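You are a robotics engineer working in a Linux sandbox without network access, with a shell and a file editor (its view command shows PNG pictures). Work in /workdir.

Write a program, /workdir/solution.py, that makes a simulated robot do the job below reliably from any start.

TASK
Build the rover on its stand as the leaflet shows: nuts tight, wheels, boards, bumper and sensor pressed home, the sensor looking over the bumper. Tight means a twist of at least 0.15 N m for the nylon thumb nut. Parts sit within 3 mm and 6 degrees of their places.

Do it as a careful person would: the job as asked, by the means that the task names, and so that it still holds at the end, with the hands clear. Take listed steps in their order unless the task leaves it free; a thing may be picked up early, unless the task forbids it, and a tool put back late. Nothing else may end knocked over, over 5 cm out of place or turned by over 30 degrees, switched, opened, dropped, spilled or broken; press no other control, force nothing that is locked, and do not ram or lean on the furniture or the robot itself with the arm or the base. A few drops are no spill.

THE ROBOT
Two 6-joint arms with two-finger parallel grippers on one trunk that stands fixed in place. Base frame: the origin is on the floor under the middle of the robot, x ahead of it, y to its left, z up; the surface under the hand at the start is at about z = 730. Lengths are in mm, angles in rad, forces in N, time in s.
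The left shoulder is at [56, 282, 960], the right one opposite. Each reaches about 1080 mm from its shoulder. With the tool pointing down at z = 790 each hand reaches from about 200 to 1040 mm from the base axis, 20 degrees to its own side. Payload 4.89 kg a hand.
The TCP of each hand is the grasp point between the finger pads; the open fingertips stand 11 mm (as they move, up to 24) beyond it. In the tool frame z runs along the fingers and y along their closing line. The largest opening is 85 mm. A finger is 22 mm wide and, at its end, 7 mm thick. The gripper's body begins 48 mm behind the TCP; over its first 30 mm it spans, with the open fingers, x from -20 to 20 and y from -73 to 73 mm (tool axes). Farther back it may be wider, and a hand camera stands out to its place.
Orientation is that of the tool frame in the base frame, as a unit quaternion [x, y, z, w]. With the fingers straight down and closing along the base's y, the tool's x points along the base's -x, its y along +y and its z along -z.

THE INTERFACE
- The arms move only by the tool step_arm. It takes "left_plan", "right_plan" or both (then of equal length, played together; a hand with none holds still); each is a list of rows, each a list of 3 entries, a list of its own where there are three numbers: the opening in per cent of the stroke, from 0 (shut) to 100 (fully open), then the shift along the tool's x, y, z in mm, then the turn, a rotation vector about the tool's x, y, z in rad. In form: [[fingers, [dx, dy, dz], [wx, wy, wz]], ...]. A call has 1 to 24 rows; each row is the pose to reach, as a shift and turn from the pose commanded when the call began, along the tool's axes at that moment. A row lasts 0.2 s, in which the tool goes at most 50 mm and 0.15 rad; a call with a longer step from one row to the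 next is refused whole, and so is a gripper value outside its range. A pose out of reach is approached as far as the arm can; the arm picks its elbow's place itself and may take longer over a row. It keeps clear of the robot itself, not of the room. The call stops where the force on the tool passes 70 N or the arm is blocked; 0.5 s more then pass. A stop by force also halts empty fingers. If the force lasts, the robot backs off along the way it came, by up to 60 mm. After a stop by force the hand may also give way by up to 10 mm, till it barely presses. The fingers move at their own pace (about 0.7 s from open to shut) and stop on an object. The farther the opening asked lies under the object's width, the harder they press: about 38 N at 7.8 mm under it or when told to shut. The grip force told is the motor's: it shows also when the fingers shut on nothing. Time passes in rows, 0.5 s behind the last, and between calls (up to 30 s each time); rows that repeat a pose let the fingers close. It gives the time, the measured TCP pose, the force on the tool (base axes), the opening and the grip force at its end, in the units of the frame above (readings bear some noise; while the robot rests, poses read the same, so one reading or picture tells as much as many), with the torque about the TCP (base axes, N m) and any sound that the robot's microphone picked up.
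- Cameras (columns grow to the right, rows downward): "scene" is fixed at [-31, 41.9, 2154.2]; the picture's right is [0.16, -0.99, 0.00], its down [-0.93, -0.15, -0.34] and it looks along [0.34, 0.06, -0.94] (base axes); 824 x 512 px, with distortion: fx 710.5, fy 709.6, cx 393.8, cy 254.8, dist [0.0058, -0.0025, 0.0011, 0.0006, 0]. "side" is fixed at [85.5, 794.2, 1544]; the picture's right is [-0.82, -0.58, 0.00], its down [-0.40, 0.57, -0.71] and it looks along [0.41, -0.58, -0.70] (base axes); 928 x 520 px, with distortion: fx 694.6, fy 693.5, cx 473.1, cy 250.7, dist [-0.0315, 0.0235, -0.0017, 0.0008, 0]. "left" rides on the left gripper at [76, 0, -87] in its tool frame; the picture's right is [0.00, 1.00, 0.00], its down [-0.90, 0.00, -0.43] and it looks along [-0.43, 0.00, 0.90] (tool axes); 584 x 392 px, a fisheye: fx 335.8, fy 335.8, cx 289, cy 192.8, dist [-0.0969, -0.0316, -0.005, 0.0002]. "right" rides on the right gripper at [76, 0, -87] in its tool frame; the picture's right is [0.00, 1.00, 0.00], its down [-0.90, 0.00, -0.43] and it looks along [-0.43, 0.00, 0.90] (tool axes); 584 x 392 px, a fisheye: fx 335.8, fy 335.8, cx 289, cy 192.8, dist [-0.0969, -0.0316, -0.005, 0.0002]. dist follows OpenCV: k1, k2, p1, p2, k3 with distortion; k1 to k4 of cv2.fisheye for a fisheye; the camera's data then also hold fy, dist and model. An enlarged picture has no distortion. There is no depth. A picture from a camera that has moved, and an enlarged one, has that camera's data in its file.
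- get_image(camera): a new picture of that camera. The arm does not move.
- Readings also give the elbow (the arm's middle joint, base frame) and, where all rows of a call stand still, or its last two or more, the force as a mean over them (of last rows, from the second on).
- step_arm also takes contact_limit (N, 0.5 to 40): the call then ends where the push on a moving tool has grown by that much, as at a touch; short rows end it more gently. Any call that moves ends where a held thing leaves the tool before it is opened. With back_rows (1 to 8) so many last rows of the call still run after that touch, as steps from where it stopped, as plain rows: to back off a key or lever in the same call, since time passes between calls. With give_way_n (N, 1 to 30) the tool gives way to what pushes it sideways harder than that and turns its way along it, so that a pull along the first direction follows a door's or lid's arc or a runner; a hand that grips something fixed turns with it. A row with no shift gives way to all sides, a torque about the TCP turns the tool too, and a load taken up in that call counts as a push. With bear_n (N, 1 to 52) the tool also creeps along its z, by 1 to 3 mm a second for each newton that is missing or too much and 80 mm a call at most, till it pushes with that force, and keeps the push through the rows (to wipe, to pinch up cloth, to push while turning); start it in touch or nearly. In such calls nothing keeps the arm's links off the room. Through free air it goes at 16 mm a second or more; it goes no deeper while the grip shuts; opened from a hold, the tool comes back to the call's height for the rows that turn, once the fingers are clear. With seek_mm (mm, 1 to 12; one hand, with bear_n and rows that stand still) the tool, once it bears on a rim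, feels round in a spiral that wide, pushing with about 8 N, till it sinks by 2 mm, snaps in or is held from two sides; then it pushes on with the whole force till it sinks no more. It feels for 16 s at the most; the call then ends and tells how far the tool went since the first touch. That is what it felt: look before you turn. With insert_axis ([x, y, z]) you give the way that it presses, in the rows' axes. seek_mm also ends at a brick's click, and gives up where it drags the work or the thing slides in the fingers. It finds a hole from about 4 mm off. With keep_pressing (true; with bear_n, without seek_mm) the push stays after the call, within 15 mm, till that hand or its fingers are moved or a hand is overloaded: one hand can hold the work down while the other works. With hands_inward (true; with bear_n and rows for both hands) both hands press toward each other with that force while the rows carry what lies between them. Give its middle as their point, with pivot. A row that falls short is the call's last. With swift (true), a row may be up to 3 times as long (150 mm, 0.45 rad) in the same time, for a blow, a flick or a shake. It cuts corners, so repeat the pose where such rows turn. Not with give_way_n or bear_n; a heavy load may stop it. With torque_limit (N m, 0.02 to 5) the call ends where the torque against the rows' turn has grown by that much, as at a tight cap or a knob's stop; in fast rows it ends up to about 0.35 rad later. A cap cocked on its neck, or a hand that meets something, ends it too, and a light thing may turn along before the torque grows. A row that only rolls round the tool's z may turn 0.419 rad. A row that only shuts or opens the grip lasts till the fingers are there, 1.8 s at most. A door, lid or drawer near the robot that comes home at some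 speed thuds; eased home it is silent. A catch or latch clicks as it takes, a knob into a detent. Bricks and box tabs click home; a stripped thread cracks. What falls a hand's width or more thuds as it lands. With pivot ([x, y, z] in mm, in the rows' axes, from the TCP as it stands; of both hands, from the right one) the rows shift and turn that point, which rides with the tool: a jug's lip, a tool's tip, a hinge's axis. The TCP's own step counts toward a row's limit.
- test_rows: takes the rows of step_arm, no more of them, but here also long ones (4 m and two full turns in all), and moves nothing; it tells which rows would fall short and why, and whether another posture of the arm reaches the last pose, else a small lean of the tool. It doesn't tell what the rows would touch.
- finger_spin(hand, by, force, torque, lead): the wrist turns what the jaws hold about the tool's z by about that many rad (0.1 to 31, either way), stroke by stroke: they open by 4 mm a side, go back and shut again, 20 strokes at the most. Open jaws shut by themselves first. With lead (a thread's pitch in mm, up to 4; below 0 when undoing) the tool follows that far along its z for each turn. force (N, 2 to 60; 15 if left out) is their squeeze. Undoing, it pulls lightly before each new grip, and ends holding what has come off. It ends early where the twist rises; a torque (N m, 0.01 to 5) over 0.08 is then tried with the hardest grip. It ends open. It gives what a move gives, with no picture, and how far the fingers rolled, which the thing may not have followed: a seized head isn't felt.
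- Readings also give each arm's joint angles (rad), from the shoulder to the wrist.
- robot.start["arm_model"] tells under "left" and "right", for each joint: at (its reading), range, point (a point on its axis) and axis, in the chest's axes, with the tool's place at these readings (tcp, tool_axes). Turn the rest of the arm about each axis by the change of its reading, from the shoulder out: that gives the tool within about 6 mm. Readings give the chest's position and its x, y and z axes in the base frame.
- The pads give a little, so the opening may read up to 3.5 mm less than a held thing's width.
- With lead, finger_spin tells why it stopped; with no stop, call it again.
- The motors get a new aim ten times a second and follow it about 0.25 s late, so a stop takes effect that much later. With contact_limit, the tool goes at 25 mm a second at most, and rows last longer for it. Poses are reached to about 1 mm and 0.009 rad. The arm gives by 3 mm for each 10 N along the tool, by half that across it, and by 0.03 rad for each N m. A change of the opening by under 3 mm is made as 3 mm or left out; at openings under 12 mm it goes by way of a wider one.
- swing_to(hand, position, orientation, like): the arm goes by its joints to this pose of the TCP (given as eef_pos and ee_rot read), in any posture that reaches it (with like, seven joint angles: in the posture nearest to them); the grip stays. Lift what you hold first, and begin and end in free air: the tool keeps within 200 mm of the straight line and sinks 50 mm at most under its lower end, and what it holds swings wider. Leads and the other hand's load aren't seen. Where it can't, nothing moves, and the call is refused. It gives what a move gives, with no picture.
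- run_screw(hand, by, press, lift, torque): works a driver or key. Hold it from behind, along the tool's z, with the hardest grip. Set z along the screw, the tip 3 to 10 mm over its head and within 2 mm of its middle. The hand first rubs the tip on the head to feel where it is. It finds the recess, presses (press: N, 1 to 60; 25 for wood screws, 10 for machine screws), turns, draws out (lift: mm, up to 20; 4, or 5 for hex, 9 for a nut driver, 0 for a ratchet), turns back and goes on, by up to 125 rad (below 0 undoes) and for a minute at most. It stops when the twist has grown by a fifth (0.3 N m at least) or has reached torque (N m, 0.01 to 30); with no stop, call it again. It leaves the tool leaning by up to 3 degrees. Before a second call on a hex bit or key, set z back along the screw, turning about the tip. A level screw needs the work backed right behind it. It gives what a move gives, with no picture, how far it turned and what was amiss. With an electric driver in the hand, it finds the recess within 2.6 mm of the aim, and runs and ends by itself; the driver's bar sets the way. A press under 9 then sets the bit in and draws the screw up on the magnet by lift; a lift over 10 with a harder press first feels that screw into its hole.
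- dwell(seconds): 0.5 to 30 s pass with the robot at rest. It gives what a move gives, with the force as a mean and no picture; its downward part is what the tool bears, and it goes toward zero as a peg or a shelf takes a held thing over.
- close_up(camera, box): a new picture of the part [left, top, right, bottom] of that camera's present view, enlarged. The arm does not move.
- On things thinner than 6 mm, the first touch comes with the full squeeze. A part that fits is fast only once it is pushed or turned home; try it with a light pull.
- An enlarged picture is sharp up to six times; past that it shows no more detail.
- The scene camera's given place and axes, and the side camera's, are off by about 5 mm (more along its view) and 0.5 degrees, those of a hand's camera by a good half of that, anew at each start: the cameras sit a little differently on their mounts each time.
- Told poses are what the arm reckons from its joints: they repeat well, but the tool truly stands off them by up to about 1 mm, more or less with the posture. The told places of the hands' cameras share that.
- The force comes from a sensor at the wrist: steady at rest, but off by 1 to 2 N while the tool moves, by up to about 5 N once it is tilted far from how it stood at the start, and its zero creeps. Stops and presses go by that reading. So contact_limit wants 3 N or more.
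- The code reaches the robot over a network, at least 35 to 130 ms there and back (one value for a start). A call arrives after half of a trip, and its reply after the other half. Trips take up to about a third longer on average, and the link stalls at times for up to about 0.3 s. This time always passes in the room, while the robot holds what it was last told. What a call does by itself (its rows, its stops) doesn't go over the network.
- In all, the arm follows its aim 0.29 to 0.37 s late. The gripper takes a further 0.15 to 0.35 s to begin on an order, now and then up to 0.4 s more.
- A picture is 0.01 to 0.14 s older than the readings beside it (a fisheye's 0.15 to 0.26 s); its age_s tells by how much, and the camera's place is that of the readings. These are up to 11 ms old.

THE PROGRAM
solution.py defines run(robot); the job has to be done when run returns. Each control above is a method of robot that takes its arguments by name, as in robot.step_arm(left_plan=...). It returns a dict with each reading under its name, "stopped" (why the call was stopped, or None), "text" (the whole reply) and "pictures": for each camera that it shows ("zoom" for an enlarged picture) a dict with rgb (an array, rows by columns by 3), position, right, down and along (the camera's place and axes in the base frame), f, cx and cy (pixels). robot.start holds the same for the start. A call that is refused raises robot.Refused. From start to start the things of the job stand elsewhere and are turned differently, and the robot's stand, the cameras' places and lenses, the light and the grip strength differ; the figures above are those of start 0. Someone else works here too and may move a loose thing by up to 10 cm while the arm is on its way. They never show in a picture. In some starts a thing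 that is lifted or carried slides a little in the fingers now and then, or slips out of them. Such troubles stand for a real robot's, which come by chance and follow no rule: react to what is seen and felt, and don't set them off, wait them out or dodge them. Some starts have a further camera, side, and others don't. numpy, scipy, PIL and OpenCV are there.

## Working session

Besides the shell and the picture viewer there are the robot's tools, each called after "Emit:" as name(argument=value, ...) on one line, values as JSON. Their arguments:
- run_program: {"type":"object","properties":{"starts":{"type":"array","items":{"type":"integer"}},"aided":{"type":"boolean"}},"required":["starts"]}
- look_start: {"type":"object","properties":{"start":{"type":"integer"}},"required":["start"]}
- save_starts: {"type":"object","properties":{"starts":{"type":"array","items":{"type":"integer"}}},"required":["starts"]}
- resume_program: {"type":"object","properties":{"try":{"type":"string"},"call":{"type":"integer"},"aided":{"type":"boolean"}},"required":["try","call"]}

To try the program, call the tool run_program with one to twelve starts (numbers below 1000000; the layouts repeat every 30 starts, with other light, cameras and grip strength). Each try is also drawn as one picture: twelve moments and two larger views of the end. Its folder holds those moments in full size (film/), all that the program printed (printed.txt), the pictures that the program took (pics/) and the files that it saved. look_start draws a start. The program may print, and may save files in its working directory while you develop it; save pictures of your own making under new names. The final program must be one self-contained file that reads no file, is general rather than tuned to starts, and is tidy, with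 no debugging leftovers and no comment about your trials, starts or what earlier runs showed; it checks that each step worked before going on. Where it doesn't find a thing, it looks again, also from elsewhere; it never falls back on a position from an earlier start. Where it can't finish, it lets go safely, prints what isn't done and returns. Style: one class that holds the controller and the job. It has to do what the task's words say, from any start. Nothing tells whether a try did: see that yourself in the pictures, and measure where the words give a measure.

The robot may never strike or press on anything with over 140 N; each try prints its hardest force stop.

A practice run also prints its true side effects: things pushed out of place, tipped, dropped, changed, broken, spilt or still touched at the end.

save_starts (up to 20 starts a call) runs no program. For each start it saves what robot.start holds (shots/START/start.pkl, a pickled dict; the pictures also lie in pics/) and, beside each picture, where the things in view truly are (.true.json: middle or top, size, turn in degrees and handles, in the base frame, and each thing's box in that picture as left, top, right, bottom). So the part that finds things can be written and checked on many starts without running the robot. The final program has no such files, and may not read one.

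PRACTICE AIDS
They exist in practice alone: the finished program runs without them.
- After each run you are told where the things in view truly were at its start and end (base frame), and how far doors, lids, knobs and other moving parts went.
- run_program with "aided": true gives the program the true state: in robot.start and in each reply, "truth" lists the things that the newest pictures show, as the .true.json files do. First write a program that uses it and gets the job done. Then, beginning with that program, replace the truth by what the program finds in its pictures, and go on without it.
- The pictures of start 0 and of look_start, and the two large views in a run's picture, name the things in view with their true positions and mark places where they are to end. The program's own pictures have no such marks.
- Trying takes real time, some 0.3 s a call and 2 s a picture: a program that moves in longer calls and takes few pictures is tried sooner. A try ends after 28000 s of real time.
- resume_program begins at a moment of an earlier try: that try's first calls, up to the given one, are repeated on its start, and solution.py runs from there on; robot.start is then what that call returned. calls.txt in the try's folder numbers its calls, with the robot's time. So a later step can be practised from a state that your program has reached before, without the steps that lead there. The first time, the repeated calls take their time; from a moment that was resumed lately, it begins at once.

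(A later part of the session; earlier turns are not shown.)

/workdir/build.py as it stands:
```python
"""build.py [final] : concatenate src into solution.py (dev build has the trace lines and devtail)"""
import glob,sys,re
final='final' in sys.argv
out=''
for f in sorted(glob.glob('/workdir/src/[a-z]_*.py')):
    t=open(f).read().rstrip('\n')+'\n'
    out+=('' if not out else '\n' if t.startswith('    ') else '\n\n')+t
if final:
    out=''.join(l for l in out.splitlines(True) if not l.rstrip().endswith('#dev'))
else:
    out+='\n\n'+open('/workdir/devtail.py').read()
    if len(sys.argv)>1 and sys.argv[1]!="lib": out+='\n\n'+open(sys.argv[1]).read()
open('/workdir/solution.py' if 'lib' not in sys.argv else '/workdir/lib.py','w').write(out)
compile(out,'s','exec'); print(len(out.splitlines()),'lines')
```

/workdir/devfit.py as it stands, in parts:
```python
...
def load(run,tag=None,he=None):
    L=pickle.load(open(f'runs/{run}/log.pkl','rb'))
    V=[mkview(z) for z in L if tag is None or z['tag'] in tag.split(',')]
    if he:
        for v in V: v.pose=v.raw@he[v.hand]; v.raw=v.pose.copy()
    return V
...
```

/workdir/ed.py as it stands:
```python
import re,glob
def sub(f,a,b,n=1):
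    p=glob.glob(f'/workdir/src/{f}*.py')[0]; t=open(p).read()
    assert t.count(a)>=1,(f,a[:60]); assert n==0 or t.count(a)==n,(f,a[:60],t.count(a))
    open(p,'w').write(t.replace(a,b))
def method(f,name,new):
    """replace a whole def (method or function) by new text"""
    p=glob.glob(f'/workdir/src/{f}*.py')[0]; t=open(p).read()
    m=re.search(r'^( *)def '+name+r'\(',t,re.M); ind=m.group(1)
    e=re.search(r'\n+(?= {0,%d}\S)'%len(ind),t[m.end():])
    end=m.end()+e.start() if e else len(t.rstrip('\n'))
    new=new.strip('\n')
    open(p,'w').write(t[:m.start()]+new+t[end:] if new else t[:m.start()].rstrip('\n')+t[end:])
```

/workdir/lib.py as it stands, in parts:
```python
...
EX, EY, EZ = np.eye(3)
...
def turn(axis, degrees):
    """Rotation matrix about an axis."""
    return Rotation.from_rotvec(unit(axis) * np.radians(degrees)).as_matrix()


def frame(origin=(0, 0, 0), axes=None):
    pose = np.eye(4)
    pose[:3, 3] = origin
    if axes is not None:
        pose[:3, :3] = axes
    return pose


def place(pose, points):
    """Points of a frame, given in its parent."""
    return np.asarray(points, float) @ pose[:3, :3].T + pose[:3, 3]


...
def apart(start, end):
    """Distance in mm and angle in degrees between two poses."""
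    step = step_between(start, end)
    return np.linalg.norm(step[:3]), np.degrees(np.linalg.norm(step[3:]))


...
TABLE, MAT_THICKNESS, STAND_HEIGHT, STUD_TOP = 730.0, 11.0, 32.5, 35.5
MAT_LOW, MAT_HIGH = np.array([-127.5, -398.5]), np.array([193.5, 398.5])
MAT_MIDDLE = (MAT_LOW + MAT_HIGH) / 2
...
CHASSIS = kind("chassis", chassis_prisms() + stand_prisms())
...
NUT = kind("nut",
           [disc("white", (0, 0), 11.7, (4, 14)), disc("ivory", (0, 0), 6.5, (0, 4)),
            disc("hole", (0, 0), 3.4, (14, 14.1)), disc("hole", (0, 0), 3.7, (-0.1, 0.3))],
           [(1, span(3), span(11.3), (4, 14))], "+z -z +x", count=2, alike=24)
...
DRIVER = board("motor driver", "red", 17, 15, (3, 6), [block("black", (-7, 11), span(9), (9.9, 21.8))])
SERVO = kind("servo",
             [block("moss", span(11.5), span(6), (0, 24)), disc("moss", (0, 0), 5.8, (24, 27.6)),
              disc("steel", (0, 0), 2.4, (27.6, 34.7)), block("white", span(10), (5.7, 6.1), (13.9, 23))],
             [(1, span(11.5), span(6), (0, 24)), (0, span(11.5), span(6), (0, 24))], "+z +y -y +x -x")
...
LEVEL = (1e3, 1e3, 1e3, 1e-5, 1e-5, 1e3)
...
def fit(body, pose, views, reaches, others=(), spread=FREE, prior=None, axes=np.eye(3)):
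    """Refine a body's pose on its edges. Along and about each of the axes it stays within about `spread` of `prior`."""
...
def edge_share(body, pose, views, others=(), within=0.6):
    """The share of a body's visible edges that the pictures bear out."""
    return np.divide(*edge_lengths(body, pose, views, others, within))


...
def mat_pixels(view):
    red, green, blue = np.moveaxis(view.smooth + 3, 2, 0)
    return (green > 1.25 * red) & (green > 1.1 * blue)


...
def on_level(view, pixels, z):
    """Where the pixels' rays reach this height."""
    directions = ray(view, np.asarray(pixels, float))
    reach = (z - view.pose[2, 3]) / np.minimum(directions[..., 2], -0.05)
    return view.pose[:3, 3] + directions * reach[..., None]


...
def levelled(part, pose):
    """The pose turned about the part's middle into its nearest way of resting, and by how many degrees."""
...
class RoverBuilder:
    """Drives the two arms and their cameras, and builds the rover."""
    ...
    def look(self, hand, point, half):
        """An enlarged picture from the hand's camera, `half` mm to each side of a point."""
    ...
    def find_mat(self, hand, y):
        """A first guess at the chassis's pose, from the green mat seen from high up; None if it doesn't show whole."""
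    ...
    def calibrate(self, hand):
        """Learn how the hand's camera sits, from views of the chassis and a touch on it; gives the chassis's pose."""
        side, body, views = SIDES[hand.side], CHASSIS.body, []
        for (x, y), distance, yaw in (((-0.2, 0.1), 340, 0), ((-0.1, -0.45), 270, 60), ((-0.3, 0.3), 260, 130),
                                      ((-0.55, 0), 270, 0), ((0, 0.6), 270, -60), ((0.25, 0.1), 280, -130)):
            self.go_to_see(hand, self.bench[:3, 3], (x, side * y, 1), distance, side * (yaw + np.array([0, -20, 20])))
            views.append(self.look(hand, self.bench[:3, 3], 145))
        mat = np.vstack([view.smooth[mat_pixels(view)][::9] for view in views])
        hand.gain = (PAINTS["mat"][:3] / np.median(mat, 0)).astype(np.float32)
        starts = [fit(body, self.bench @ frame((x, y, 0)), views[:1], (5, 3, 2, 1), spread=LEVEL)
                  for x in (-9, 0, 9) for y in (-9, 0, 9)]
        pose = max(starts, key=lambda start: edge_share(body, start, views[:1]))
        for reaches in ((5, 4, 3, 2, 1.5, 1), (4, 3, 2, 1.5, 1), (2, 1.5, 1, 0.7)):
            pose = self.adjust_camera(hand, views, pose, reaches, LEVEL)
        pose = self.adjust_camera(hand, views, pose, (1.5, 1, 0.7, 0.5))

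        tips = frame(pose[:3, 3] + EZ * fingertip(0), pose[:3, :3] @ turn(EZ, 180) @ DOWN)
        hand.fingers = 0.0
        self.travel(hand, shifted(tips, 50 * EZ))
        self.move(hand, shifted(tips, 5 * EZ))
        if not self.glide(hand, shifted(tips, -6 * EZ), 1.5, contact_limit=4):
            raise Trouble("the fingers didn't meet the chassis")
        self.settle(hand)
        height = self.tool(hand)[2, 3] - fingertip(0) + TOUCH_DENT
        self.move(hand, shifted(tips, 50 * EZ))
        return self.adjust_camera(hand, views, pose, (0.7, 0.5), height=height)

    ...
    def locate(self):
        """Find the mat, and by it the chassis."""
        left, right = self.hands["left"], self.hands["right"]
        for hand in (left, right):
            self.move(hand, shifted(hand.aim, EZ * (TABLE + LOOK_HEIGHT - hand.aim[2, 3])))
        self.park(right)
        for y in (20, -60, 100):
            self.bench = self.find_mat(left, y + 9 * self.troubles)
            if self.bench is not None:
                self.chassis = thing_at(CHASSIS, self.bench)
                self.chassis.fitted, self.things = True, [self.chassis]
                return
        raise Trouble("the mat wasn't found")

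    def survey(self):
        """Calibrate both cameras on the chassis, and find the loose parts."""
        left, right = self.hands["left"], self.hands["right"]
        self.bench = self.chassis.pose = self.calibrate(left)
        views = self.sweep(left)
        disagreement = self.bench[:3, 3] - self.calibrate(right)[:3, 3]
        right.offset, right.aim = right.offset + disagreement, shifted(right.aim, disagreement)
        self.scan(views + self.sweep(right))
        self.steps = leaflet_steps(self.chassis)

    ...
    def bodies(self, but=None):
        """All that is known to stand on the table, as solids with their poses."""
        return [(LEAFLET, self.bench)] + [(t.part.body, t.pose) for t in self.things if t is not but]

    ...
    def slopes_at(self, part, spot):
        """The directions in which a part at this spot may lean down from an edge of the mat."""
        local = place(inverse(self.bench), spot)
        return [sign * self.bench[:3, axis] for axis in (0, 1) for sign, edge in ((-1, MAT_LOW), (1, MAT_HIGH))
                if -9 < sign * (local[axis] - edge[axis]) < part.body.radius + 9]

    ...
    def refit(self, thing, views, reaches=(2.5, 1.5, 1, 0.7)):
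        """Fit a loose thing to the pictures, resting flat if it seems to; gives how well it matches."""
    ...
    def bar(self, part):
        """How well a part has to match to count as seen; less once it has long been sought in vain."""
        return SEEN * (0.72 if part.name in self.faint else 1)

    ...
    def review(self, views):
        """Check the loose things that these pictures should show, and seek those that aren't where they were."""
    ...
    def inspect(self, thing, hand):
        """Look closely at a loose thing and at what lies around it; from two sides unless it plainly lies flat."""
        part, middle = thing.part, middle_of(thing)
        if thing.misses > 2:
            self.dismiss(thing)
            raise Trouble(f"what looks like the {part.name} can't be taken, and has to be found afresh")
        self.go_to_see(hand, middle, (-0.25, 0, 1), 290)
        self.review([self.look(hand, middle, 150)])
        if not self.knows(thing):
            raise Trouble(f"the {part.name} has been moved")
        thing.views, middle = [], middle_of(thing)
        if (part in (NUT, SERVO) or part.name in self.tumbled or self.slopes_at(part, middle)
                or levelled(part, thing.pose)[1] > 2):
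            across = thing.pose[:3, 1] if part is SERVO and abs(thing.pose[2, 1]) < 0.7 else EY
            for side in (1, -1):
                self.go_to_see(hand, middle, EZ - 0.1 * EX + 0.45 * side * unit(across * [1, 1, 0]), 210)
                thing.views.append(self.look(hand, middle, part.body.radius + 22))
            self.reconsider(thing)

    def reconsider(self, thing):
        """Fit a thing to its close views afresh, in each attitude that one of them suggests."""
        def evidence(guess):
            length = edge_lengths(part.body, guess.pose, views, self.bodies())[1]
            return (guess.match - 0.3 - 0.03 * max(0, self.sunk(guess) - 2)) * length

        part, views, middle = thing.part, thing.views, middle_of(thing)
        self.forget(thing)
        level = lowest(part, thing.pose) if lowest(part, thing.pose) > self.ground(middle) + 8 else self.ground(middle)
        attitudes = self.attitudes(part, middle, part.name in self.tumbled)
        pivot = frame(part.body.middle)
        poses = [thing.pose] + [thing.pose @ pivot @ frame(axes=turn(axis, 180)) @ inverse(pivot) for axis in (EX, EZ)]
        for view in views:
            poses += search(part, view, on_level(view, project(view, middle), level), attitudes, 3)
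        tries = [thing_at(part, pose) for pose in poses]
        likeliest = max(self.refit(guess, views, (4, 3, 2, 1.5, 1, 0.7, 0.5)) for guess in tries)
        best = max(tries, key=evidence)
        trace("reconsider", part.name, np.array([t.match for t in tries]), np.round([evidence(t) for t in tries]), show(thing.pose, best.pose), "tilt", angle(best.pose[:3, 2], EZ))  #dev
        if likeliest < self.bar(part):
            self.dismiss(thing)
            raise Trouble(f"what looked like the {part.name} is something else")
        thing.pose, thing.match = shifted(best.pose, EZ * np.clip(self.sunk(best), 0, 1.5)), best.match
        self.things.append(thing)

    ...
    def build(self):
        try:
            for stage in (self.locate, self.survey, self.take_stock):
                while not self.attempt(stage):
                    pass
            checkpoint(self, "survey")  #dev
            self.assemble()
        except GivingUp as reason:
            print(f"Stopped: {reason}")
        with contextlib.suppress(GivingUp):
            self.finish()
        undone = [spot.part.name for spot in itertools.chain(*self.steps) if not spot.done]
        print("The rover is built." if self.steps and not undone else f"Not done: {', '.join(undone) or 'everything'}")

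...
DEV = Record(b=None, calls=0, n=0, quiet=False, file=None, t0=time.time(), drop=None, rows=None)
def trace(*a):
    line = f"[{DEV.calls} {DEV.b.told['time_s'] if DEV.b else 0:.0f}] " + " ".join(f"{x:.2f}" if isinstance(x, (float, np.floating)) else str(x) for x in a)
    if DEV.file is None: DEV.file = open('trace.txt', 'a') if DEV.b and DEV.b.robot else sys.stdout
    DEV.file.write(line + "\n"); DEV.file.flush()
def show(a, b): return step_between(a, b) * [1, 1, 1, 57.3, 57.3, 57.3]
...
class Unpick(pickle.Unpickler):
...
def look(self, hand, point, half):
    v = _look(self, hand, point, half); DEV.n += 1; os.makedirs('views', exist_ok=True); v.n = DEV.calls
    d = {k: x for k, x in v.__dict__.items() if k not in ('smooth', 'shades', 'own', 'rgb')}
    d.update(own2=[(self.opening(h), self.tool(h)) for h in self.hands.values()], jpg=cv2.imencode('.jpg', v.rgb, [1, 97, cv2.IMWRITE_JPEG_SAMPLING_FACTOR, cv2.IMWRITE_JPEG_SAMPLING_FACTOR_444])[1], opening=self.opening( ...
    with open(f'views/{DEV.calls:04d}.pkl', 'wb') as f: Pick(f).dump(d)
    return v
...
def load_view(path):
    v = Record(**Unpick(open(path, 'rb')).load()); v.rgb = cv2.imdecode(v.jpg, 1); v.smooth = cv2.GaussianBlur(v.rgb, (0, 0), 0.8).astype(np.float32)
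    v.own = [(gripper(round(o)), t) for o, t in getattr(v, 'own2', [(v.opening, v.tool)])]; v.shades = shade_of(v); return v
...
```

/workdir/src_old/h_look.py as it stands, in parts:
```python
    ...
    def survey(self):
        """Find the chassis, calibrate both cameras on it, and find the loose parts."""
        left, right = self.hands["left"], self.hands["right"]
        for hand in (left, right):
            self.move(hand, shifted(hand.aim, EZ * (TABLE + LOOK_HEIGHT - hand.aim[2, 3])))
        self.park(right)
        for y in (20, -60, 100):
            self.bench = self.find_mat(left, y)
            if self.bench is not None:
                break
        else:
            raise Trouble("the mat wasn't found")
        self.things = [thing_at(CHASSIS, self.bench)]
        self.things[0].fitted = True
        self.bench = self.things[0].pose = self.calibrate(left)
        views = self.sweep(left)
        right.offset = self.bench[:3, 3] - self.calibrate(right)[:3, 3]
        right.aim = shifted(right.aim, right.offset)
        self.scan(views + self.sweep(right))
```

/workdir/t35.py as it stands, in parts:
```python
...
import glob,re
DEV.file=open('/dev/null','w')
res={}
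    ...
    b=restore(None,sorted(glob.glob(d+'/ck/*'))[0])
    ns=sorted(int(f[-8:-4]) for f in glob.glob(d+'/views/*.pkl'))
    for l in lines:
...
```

```bash
cd /workdir; cat > e53.py <<'EOF'
from ed import *
sub('h','''                  for x in (-9, 0, 9) for y in (-9, 0, 9)]''','''                  for x, y in itertools.product(range(-27, 28, 9), repeat=2)]''')
sub('h','y + 9 * self.troubles)','y + 20 * (self.troubles % 4))')
sub('h','''        """Calibrate both cameras on the chassis, and find the loose parts."""
        left, right = self.hands["left"], self.hands["right"]
''','''        """Find the chassis, calibrate both cameras on it, and find the loose parts."""
        left, right = self.hands["left"], self.hands["right"]
        self.locate()
''')
sub('l','(self.locate, self.survey, self.take_stock)','(self.survey, self.take_stock)')
sub('i','''        self.review([self.look(hand, middle, 150)])
''','''        view = self.look(hand, middle, 150)
        self.review([view])
''')
sub('i','''        if (part in (NUT, SERVO) or part.name in self.tumbled or self.slopes_at(part, middle)
                or levelled(part, thing.pose)[1] > 2):''','''        if (part in (NUT, SERVO, DRIVER) or part.name in self.tumbled or self.slopes_at(part, middle)
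                or levelled(part, thing.pose)[1] > 2 or self.refit(thing, [view]) < 0.6):''')
sub('i','from two sides unless it plainly lies flat."""','from two sides unless its pose is plain."""')
sub('i','''        if likeliest < self.bar(part):''','''        if likeliest < self.bar(part) and edge_share(part.body, best.pose, views, self.bodies()) < 0.65:''')
EOF
python3 e53.py; python3 build.py lib; cat > t36.py <<'EOF'
exec(open('/workdir/lib.py').read())
import glob
for d in ['runs/031_start55']+sorted(glob.glob('runs/031_start4*')):
    v=load_view(sorted(glob.glob(d+'/views/*.pkl'))[1]); body=CHASSIS.body; t=time.time()
    starts=[fit(body, v.bench @ frame((x, y, 0)), [v], (5, 3, 2, 1), spread=LEVEL) for x, y in itertools.product(range(-27, 28, 9), repeat=2)]
    sh=np.array([edge_share(body,s,[v]) for s in starts]); best=starts[sh.argmax()]
    far=[s for s,p in zip(sh,starts) if apart(p,best)[0]>8]
    print(d,v.why,round(sh.max(),2),'hits',(sh>sh.max()-0.08).sum(),'rival',round(max(far),2),show(v.bench,best),round(time.time()-t,1))
EOF
python3 t36.py
```

```text
2541 lines
runs/031_start55 calibrate 0.57 hits 1 rival 0.28 [  0.31 -25.39   0.84  -0.     0.     0.  ] 14.4
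runs/031_start44 calibrate 0.76 hits 1 rival 0.46 [-2.73  0.06  0.95 -0.    0.    0.09] 14.1
runs/031_start45 calibrate 0.4 hits 2 rival 0.24 [ 0.7   5.16  1.16 -0.    0.    0.49] 14.2
runs/031_start46 calibrate 0.74 hits 1 rival 0.33 [ 0.72 -2.01  0.12 -0.   -0.   -0.14] 14.1
runs/031_start47 calibrate 0.75 hits 1 rival 0.44 [-2.2  -0.42  0.12  0.    0.   -0.06] 14.1
runs/031_start48 calibrate 0.69 hits 1 rival 0.29 [ 0.12 -2.38  3.85 -0.    0.    0.01] 14.6
runs/031_start49 calibrate 0.75 hits 1 rival 0.37 [ 0.22  1.3  -3.06 -0.    0.    0.14] 14.3
```

```bash
cd /workdir; cat > t37.py <<'EOF'
exec(open('/workdir/lib.py').read())
import glob
rows=[]
for d in sorted(glob.glob('runs/0[23]*')):
    fs=sorted(glob.glob(d+'/views/*.pkl'))
    if not fs: continue
    v=load_view(fs[0])
    if v.why!='find_mat': continue
    ck=sorted(glob.glob(d+'/ck/*'))
    true=Unpick(open(ck[0],'rb')).load()['bench'] if ck else frame((640,85.5,773.5),turn(EZ,180))
    tm=place(true,(*MAT_MIDDLE,0))[:2]
    mask = cv2.morphologyEx(mat_pixels(v).astype(np.uint8), cv2.MORPH_OPEN, np.ones((5, 5)))
    _, labels, stats, _ = cv2.connectedComponentsWithStats(mask)
    areas = stats[1:, cv2.CC_STAT_AREA]
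    pixels = np.argwhere(np.isin(labels, 1 + np.flatnonzero(areas > 0.2 * areas.max(initial=0))))[:, ::-1]
    points = on_level(v, pixels, TABLE + MAT_THICKNESS)[:, :2]
    middle, size, degrees = cv2.minAreaRect(points.astype(np.float32))
    yaw = (degrees + 90 * (size[0] > size[1]) + 90) % 180 + 90
    axes=turn(EZ,yaw)[:2,:2]
    lo,hi=np.percentile(points@axes,(1,99),axis=0)
    rows.append(np.r_[np.array(middle)-tm,axes@(lo+hi)/2-tm,hi-lo-(MAT_HIGH-MAT_LOW),yaw-180]); print(d[-11:],rows[-1].round(1))
a=np.array(rows); print(a.mean(0),a.std(0),np.abs(a).max(0))
EOF
python3 t37.py
```

```text
023_start24 [ -4.   -5.5  -6.   -6.2 -13.8 -22.3   0.3]
023_start25 [  2.9   1.3   1.7  -4.4  -9.2 -14.4  -0. ]
023_start26 [  3.3  -1.1   1.9  -1.7  -7.9 -12.7   0.2]
023_start27 [ 4.1  2.3  3.1 -1.3 -5.1 -7.8  0.4]
025_start28 [  2.6  -3.    1.8  -2.9  -6.7 -13.    0. ]
025_start29 [ -1.2   4.1  -1.7   1.   -9.2 -18.   -0.6]
025_start30 [  1.2   0.2  -0.2  -1.4  -8.9 -18.    0.2]
025_start31 [  1.3  10.1   0.1   4.   -8.9 -13.2   0.3]
029_start32 [ -0.3  -0.3  -2.2  -0.1  -8.9 -16.3   0.2]
029_start33 [-4.8 12.9 -5.8  2.4 -4.7 -2.   0.2]
029_start34 [ -0.6  -2.   -1.9  -6.   -8.8 -13.6  -0.3]
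029_start35 [  3.9   0.7   3.2   0.5  -7.6 -15.4   0.1]
030_start36 [ -0.8   2.5  -0.7   0.8  -8.5 -13.8   0.1]
030_start37 [ -1.7   2.1  -1.   -0.2  -5.4 -12.6   0.1]
030_start38 [ -1.8  -1.1  -3.3  -4.4  -9.  -17.9   0. ]
030_start39 [  2.1  -0.1   3.3  -2.3  -9.9 -14.3  -0.8]
030_start40 [ -3.1   3.7  -3.7   5.1 -11.  -21.4   0. ]
030_start41 [  7.3   4.2  -2.2  -4.1  -6.8 -10.    0.2]
030_start42 [ -0.4   3.1  -2.1  -1.3 -11.6 -16.7   0.1]
030_start43 [  1.3   0.6   1.4   2.8  -8.4 -20.3   0.1]
031_start44 [  2.6  -1.6  -0.2  10.3  -8.1 -38.6   0. ]
031_start45 [ -4.   -5.6  -4.9  -1.7  -3.9 -15.2  -0.1]
031_start46 [ -0.3   0.4  -0.8  -2.5  -8.4 -14.7   0.1]
031_start47 [  4.7   1.8   2.    1.5  -9.3 -15.3  -0.1]
031_start48 [-1.8  4.6 -1.7 -1.1 -5.5 -9.5 -0.1]
031_start49 [ -0.1  -5.1  -1.9  -6.2 -10.4 -22.6  -0.2]
031_start50 [  1.7  -5.8  -0.5  -6.5 -10.9 -16.9  -0.2]
031_start51 [ 3.4  1.7 -0.6  4.  -4.  -6.9  0.6]
031_start52 [ 0.6 15.4 -0.4  3.1 -9.7 -9.8  0. ]
031_start53 [ -4.   -1.1  -4.   -1.5 -11.8 -22.6   0. ]
031_start54 [ -2.1   0.9  -3.5   0.6  -7.3 -10.3   0.1]
031_start55 [ -0.4  25.5  -1.4   3.5 -10.9 -12.   -0.1]
[  0.36   2.07  -1.01  -0.5   -8.45 -15.26   0.02] [2.84 6.29 2.45 3.72 2.3  6.24 0.26] [ 7.32 25.53  5.95 10.27 13.84 38.55  0.78]
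```

```bash
cd /workdir; cat > e54.py <<'EOF'
from ed import *
sub('h','range(-27, 28, 9)','range(-18, 19, 6)')
sub('h','''        middle, size, degrees = cv2.minAreaRect(points.astype(np.float32))
        trace("mat", np.round(middle), np.round(size), degrees)  #dev
        if np.any(np.abs(np.sort(size) - (MAT_HIGH - MAT_LOW)) > 45):
            return None
        yaw = (degrees + 90 * (size[0] > size[1]) + 90) % 180 + 90
        return frame((*middle, TABLE + MAT_THICKNESS + STAND_HEIGHT), turn(EZ, yaw)) @ frame((*-MAT_MIDDLE, 0))
''','''        _, size, degrees = cv2.minAreaRect(points.astype(np.float32))
        axes = turn(EZ, (degrees + 90 * (size[0] > size[1]) + 90) % 180 + 90)
        low, high = np.percentile(points @ axes[:2, :2], (1, 99), axis=0)
        trace("mat", np.round(low), np.round(high - low), degrees)  #dev
        if np.any(np.abs((high - low) / 0.98 - (MAT_HIGH - MAT_LOW)) > 45):
            return None
        return frame(axes @ np.r_[(low + high) / 2 - MAT_MIDDLE, TABLE + MAT_THICKNESS + STAND_HEIGHT], axes)
''')
EOF
python3 e54.py; python3 build.py lib; cat > t38.py <<'EOF'
exec(open('/workdir/lib.py').read())
import glob
DEV.file=open('/dev/null','w')
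for d in sys.argv[1:]:
    fs=sorted(glob.glob(d+'/views/*.pkl')); v0,v=load_view(fs[0]),load_view(fs[1])
    b=RoverBuilder.__new__(RoverBuilder); b.move=b.settle=lambda *a:None; b.look=lambda *a:v0; b.tool=lambda h:np.eye(4)
    bench=b.find_mat(Record(mount=np.eye(4)),0); body=CHASSIS.body
    starts=[fit(body, bench @ frame((x, y, 0)), [v], (5, 3, 2, 1), spread=LEVEL) for x, y in itertools.product(range(-18, 19, 6), repeat=2)]
    sh=np.array([edge_share(body,s,[v]) for s in starts]); best=starts[sh.argmax()]
    far=[s for s,p in zip(sh,starts) if apart(p,best)[0]>8]
    print(d,v.why,round(sh.max(),2),'hits',(sh>sh.max()-0.08).sum(),'rival',round(max(far),2),show(bench,best),flush=True)
EOF
(OMP_NUM_THREADS=1 python3 t38.py runs/030_* > o2.txt 2>&1 &) ; OMP_NUM_THREADS=1 python3 t38.py runs/031_*; cat o2.txt
```

```text
2542 lines
runs/031_start44 calibrate 0.81 hits 1 rival 0.44 [  0.56 -11.64   1.17   0.    -0.     0.12]
runs/031_start45 calibrate 0.68 hits 1 rival 0.45 [ 3.05  0.08  7.01 -0.    0.   -0.14]
runs/031_start46 calibrate 0.73 hits 1 rival 0.4 [ 0.57  0.41 -0.04  0.   -0.   -0.14]
runs/031_start47 calibrate 0.77 hits 1 rival 0.42 [ 0.15 -0.11  0.23  0.   -0.   -0.04]
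runs/031_start48 calibrate 0.77 hits 1 rival 0.43 [-0.02  0.88  3.8   0.    0.   -0.01]
runs/031_start49 calibrate 0.77 hits 1 rival 0.4 [ 1.85  3.1  -3.12 -0.    0.    0.07]
runs/031_start50 calibrate 0.73 hits 1 rival 0.4 [ 0.97  3.8   1.05 -0.    0.   -0.06]
runs/031_start51 calibrate 0.65 hits 1 rival 0.43 [-1.86  0.77  6.73 -0.    0.    0.07]
runs/031_start52 calibrate 0.8 hits 1 rival 0.46 [ 0.8   0.38  2.56  0.   -0.    0.18]
runs/031_start53 calibrate 0.78 hits 1 rival 0.41 [ 1.71 -0.1  -3.69  0.    0.    0.08]
runs/031_start54 calibrate 0.77 hits 1 rival 0.41 [ 0.92 -0.52  4.1   0.    0.   -0.  ]
runs/031_start55 calibrate 0.71 hits 1 rival 0.3 [ 1.25 -2.52  0.57 -0.    0.    0.12]
runs/030_start36 calibrate 0.8 hits 1 rival 0.38 [ 0.38  1.3   2.09  0.    0.   -0.05]
runs/030_start37 calibrate 0.78 hits 1 rival 0.43 [ 0.6   0.01  2.87  0.    0.   -0.08]
runs/030_start38 calibrate 0.78 hits 1 rival 0.39 [ 0.82  2.93 -2.11 -0.    0.    0.15]
runs/030_start39 calibrate 0.8 hits 1 rival 0.43 [ 1.48  0.32  1.58  0.   -0.    0.84]
runs/030_start40 calibrate 0.72 hits 1 rival 0.39 [ 1.46 -1.86 -1.83  0.    0.   -0.03]
runs/030_start41 calibrate 0.79 hits 1 rival 0.28 [ 0.94  1.76  3.63 -0.    0.    0.04]
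runs/030_start42 calibrate 0.82 hits 1 rival 0.45 [ 2.04 -1.52  1.91 -0.    0.   -0.02]
runs/030_start43 calibrate 0.69 hits 1 rival 0.26 [-0.73 -2.72  3.63 -0.   -0.    0.13]
```

```bash
cd /workdir; awk -F'[][ ]' '$2>=205 && $2<=300' runs/031_start44/trace.txt | grep -v CHECK | cut -c1-210; echo; awk -F'[][ ]' '$2>=478 && $2<=520' runs/031_start48/trace.txt | grep -v CHECK | cut -c1-200
```

```text
[206 426] in 0.31 [ 0.04 -0.21 -0.31  0.01 -0.01 -0.13] [0.2 0.2 3.1]
[207 428] pressed 8  0.20 [-1.1  1.8  9.3]
[212 434] rover 0.72 [ 0.08  0.04  0.04 -0.01 -0.07 -0.22]
[212 434] check motor [1.01 0.96 0.96] [ 0.26  0.01  0.05  0.01 -0.01  0.06]
[216 446] PLAN motor driver right cost 0.46 w 30.00 room 4.00 at [ 590. -233.  752.] z [ 0.19  0.17 -0.97] tip [1.32 0.   4.13] shift 4.00 [ 508. -408.  741.] [-0.19 -0.17 -0.97]
[219 453] hover motor driver 0.75 0.97 [-0.36 -0.18  0.   -0.    0.    0.15]
[221 457] gripped 30.10 30.00 41.60 [0.3, 0.2, -0.2]
[222 459] STOP stopped in row 4 (right hand): the held thing left the tool; the commanded pose is now the measured one [0.87 0.28]
[223 461] TROUBLE the motor driver slipped out of the fingers 
[229 468] found motor driver 0.69 [ 589.2  -233.69  752.17] up [ 0. -0.  1.]
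[239 485] reconsider nut [0.72 0.39 0.69 0.72 0.34 0.72 0.33 0.33] [95. 31. 88. 95.  9. 95.  7.  7.] [ 0.02  0.05  0.   -0.    0.   -0.03] tilt 0.00
[239 485] PLAN nut left cost 0.00 w 22.60 room 4.00 at [510. -19. 748.] z [ 0. -0. -1.] tip [0.  0.  2.5] shift 4.00 [504. 216. 741.] [ 0. -0. -1.]
[243 496] hover nut 0.56 0.43 [-0.06 -0.2  -0.    0.    0.    0.  ]
[245 501] gripped 0.00 22.60 31.40 [0.9, -0.3, 0.4]
[246 503] TROUBLE the fingers didn't close on the nut 
[253 515] PLAN sensor right cost 0.20 w 20.50 room 4.00 at [ 518. -240.  756.] z [-0.15 -0.21 -0.97] tip [0.25 3.07 7.55] shift 4.00 [ 508. -408.  741.] [-0.15 -0.21 -0.97]
[256 522] hover sensor 0.83 0.91 [-0.13 -0.15 -0.   -0.    0.   -0.17]
[258 527] gripped 21.10 20.50 42.20 [0.1, -0.2, 1.1]
[262 532] load 0.94 0 2 [ 0.02 -0.68  0.05 -0.    0.   -0.33]
[271 549] gone nut 0.00
[271 549] found nut 0.82 [418.9    4.12 748.37] up [-0.  0.  1.]
[271 549] TROUBLE the nut has been moved 
[283 568] reconsider motor driver [0.6  0.28 0.47 0.6  0.36 0.24 0.59 0.6  0.37] [161. -48.  90. 161.  34. -28. 158. 161.  36.] [ 0.37 -0.04 -0.   -0.    0.   -0.  ] tilt 0.00
[283 568] PLAN motor driver right cost 0.46 w 30.00 room 4.00 at [ 590. -234.  752.] z [ 0.19  0.18 -0.97] tip [1.32 0.   4.13] shift 4.00 [ 456. -288.  741.] [-0.25 -0.06 -0.97]
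[286 579] hover motor driver 0.65 0.92 [ 0.02 -0.02 -0.    0.    0.    0.09]
[288 584] gripped 30.10 30.00 42.10 [-0.1, 0.7, 1.0]
[293 593] load 0.86 0 2 [ 0.45 -0.17  0.24  0.    0.04  0.  ]

[478 1021] hover nut 0.75 0.82 [-0.06  0.03 -0.    0.    0.    0.  ]
[480 1026] gripped 21.80 22.60 37.60 [-0.1, 0.2, 0.9]
[486 1037] load 0.85 0 2 [-1.77  0.61 -0.12 -0.    0.03 -0.  ]
[486 1037] rover 0.91 [ 0.99 -0.55 -1.69 -0.   -0.04 -0.12]
[486 1037] off [  2.67   1.07 -31.98   0.01  -0.14  -0.47]
[489 1042] load 0.80 0 2 [-0.62 -0.09 -0.06 -0.    0.02 -0.  ]
[489 1042] rover 0.91 [-0.1   0.19  0.35 -0.01 -0.    0.01]
[489 1042] off [  0.1    0.12 -13.98   0.01  -0.13   0.02]
[491 1045] in 8.58 [ 0.9   0.32 -8.58  0.01 -0.13  0.02] [-1.2  0.1  0.3]
[492 1048] sought 7 8.38 [ 0.7   0.12 -8.38  0.05 -0.47  0.02] [-5.5 -0.1  6.8]
[493 1050] sought 7 8.18 [ 1.    0.12 -8.18  0.25 -0.21  0.02] [-6.   0.3  7.1]
[494 1057] STOP stopped in row 8 (left hand): it sank and bears again, or is held from two sides; the commanded pose is now th [7.07 1.51]
[494 1057] sought 12 3.77 [ 6.5   0.72 -3.78  0.17  1.28  0.25] [-0.7 -0.3  0.7]
[495 1060] pressed 8  0.10 [-1.4  1.1  6.8]
[503 1076] rover 0.86 [-4.34 -5.23  0.01 -0.02 -0.01 -3.55]
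[503 1076] nut [0.17 0.67 0.68 0.69 0.67] [-1.32  5.75  5.82  5.86  5.94]
[516 1109] rover 0.88 [ 0.9  -0.81 -0.02 -0.01  0.    0.29]
[516 1109] nut [0.2  0.5  0.5  0.54 0.54] [0.93 4.82 4.97 5.13 5.16]
```

View /workdir/runs/031_start44/film.png

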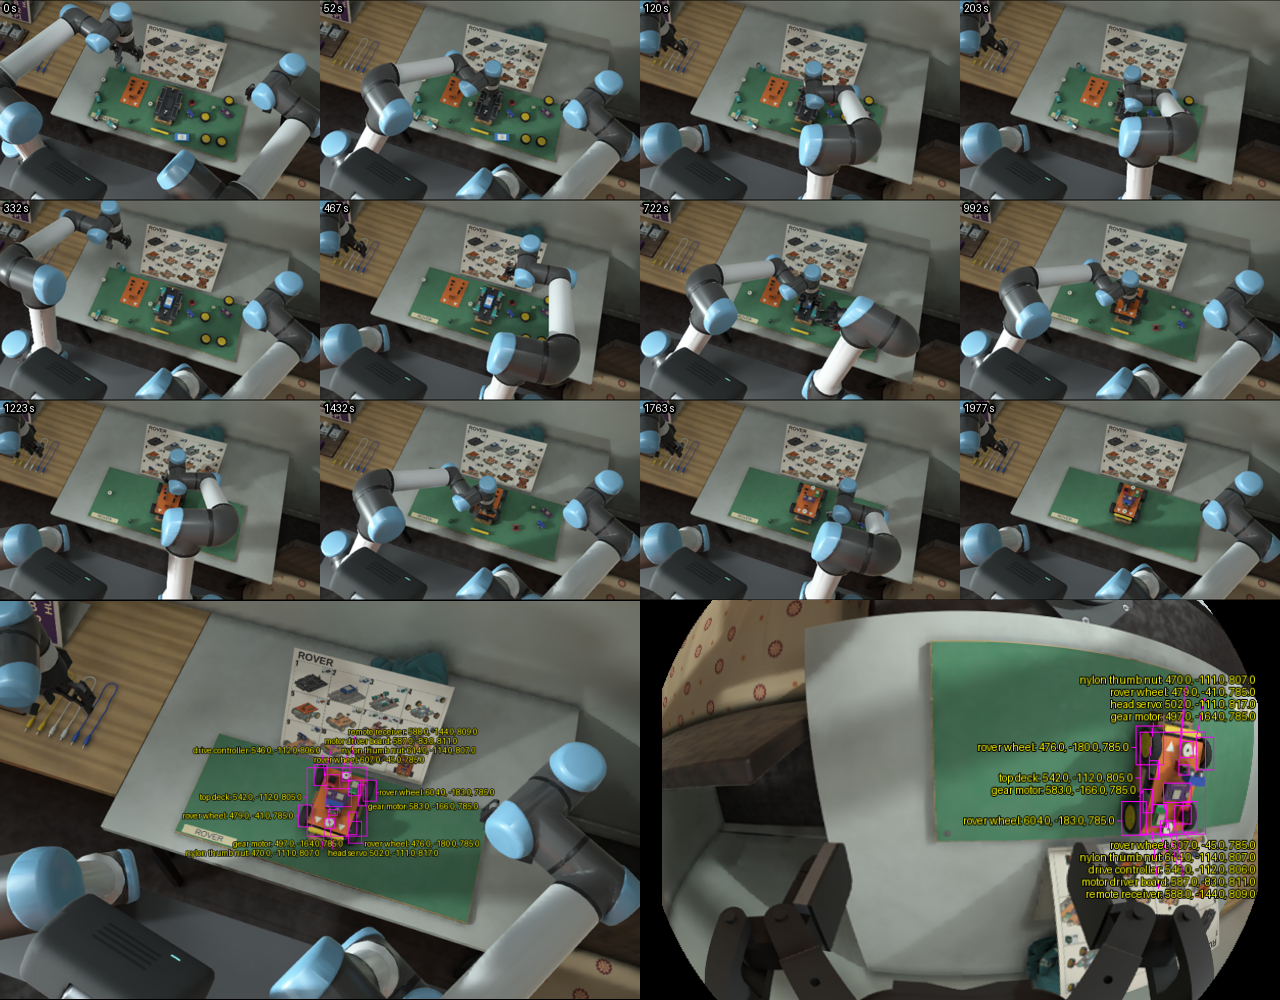

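```bash
cd /workdir; python3 build.py
```

```text
2542 lines
```

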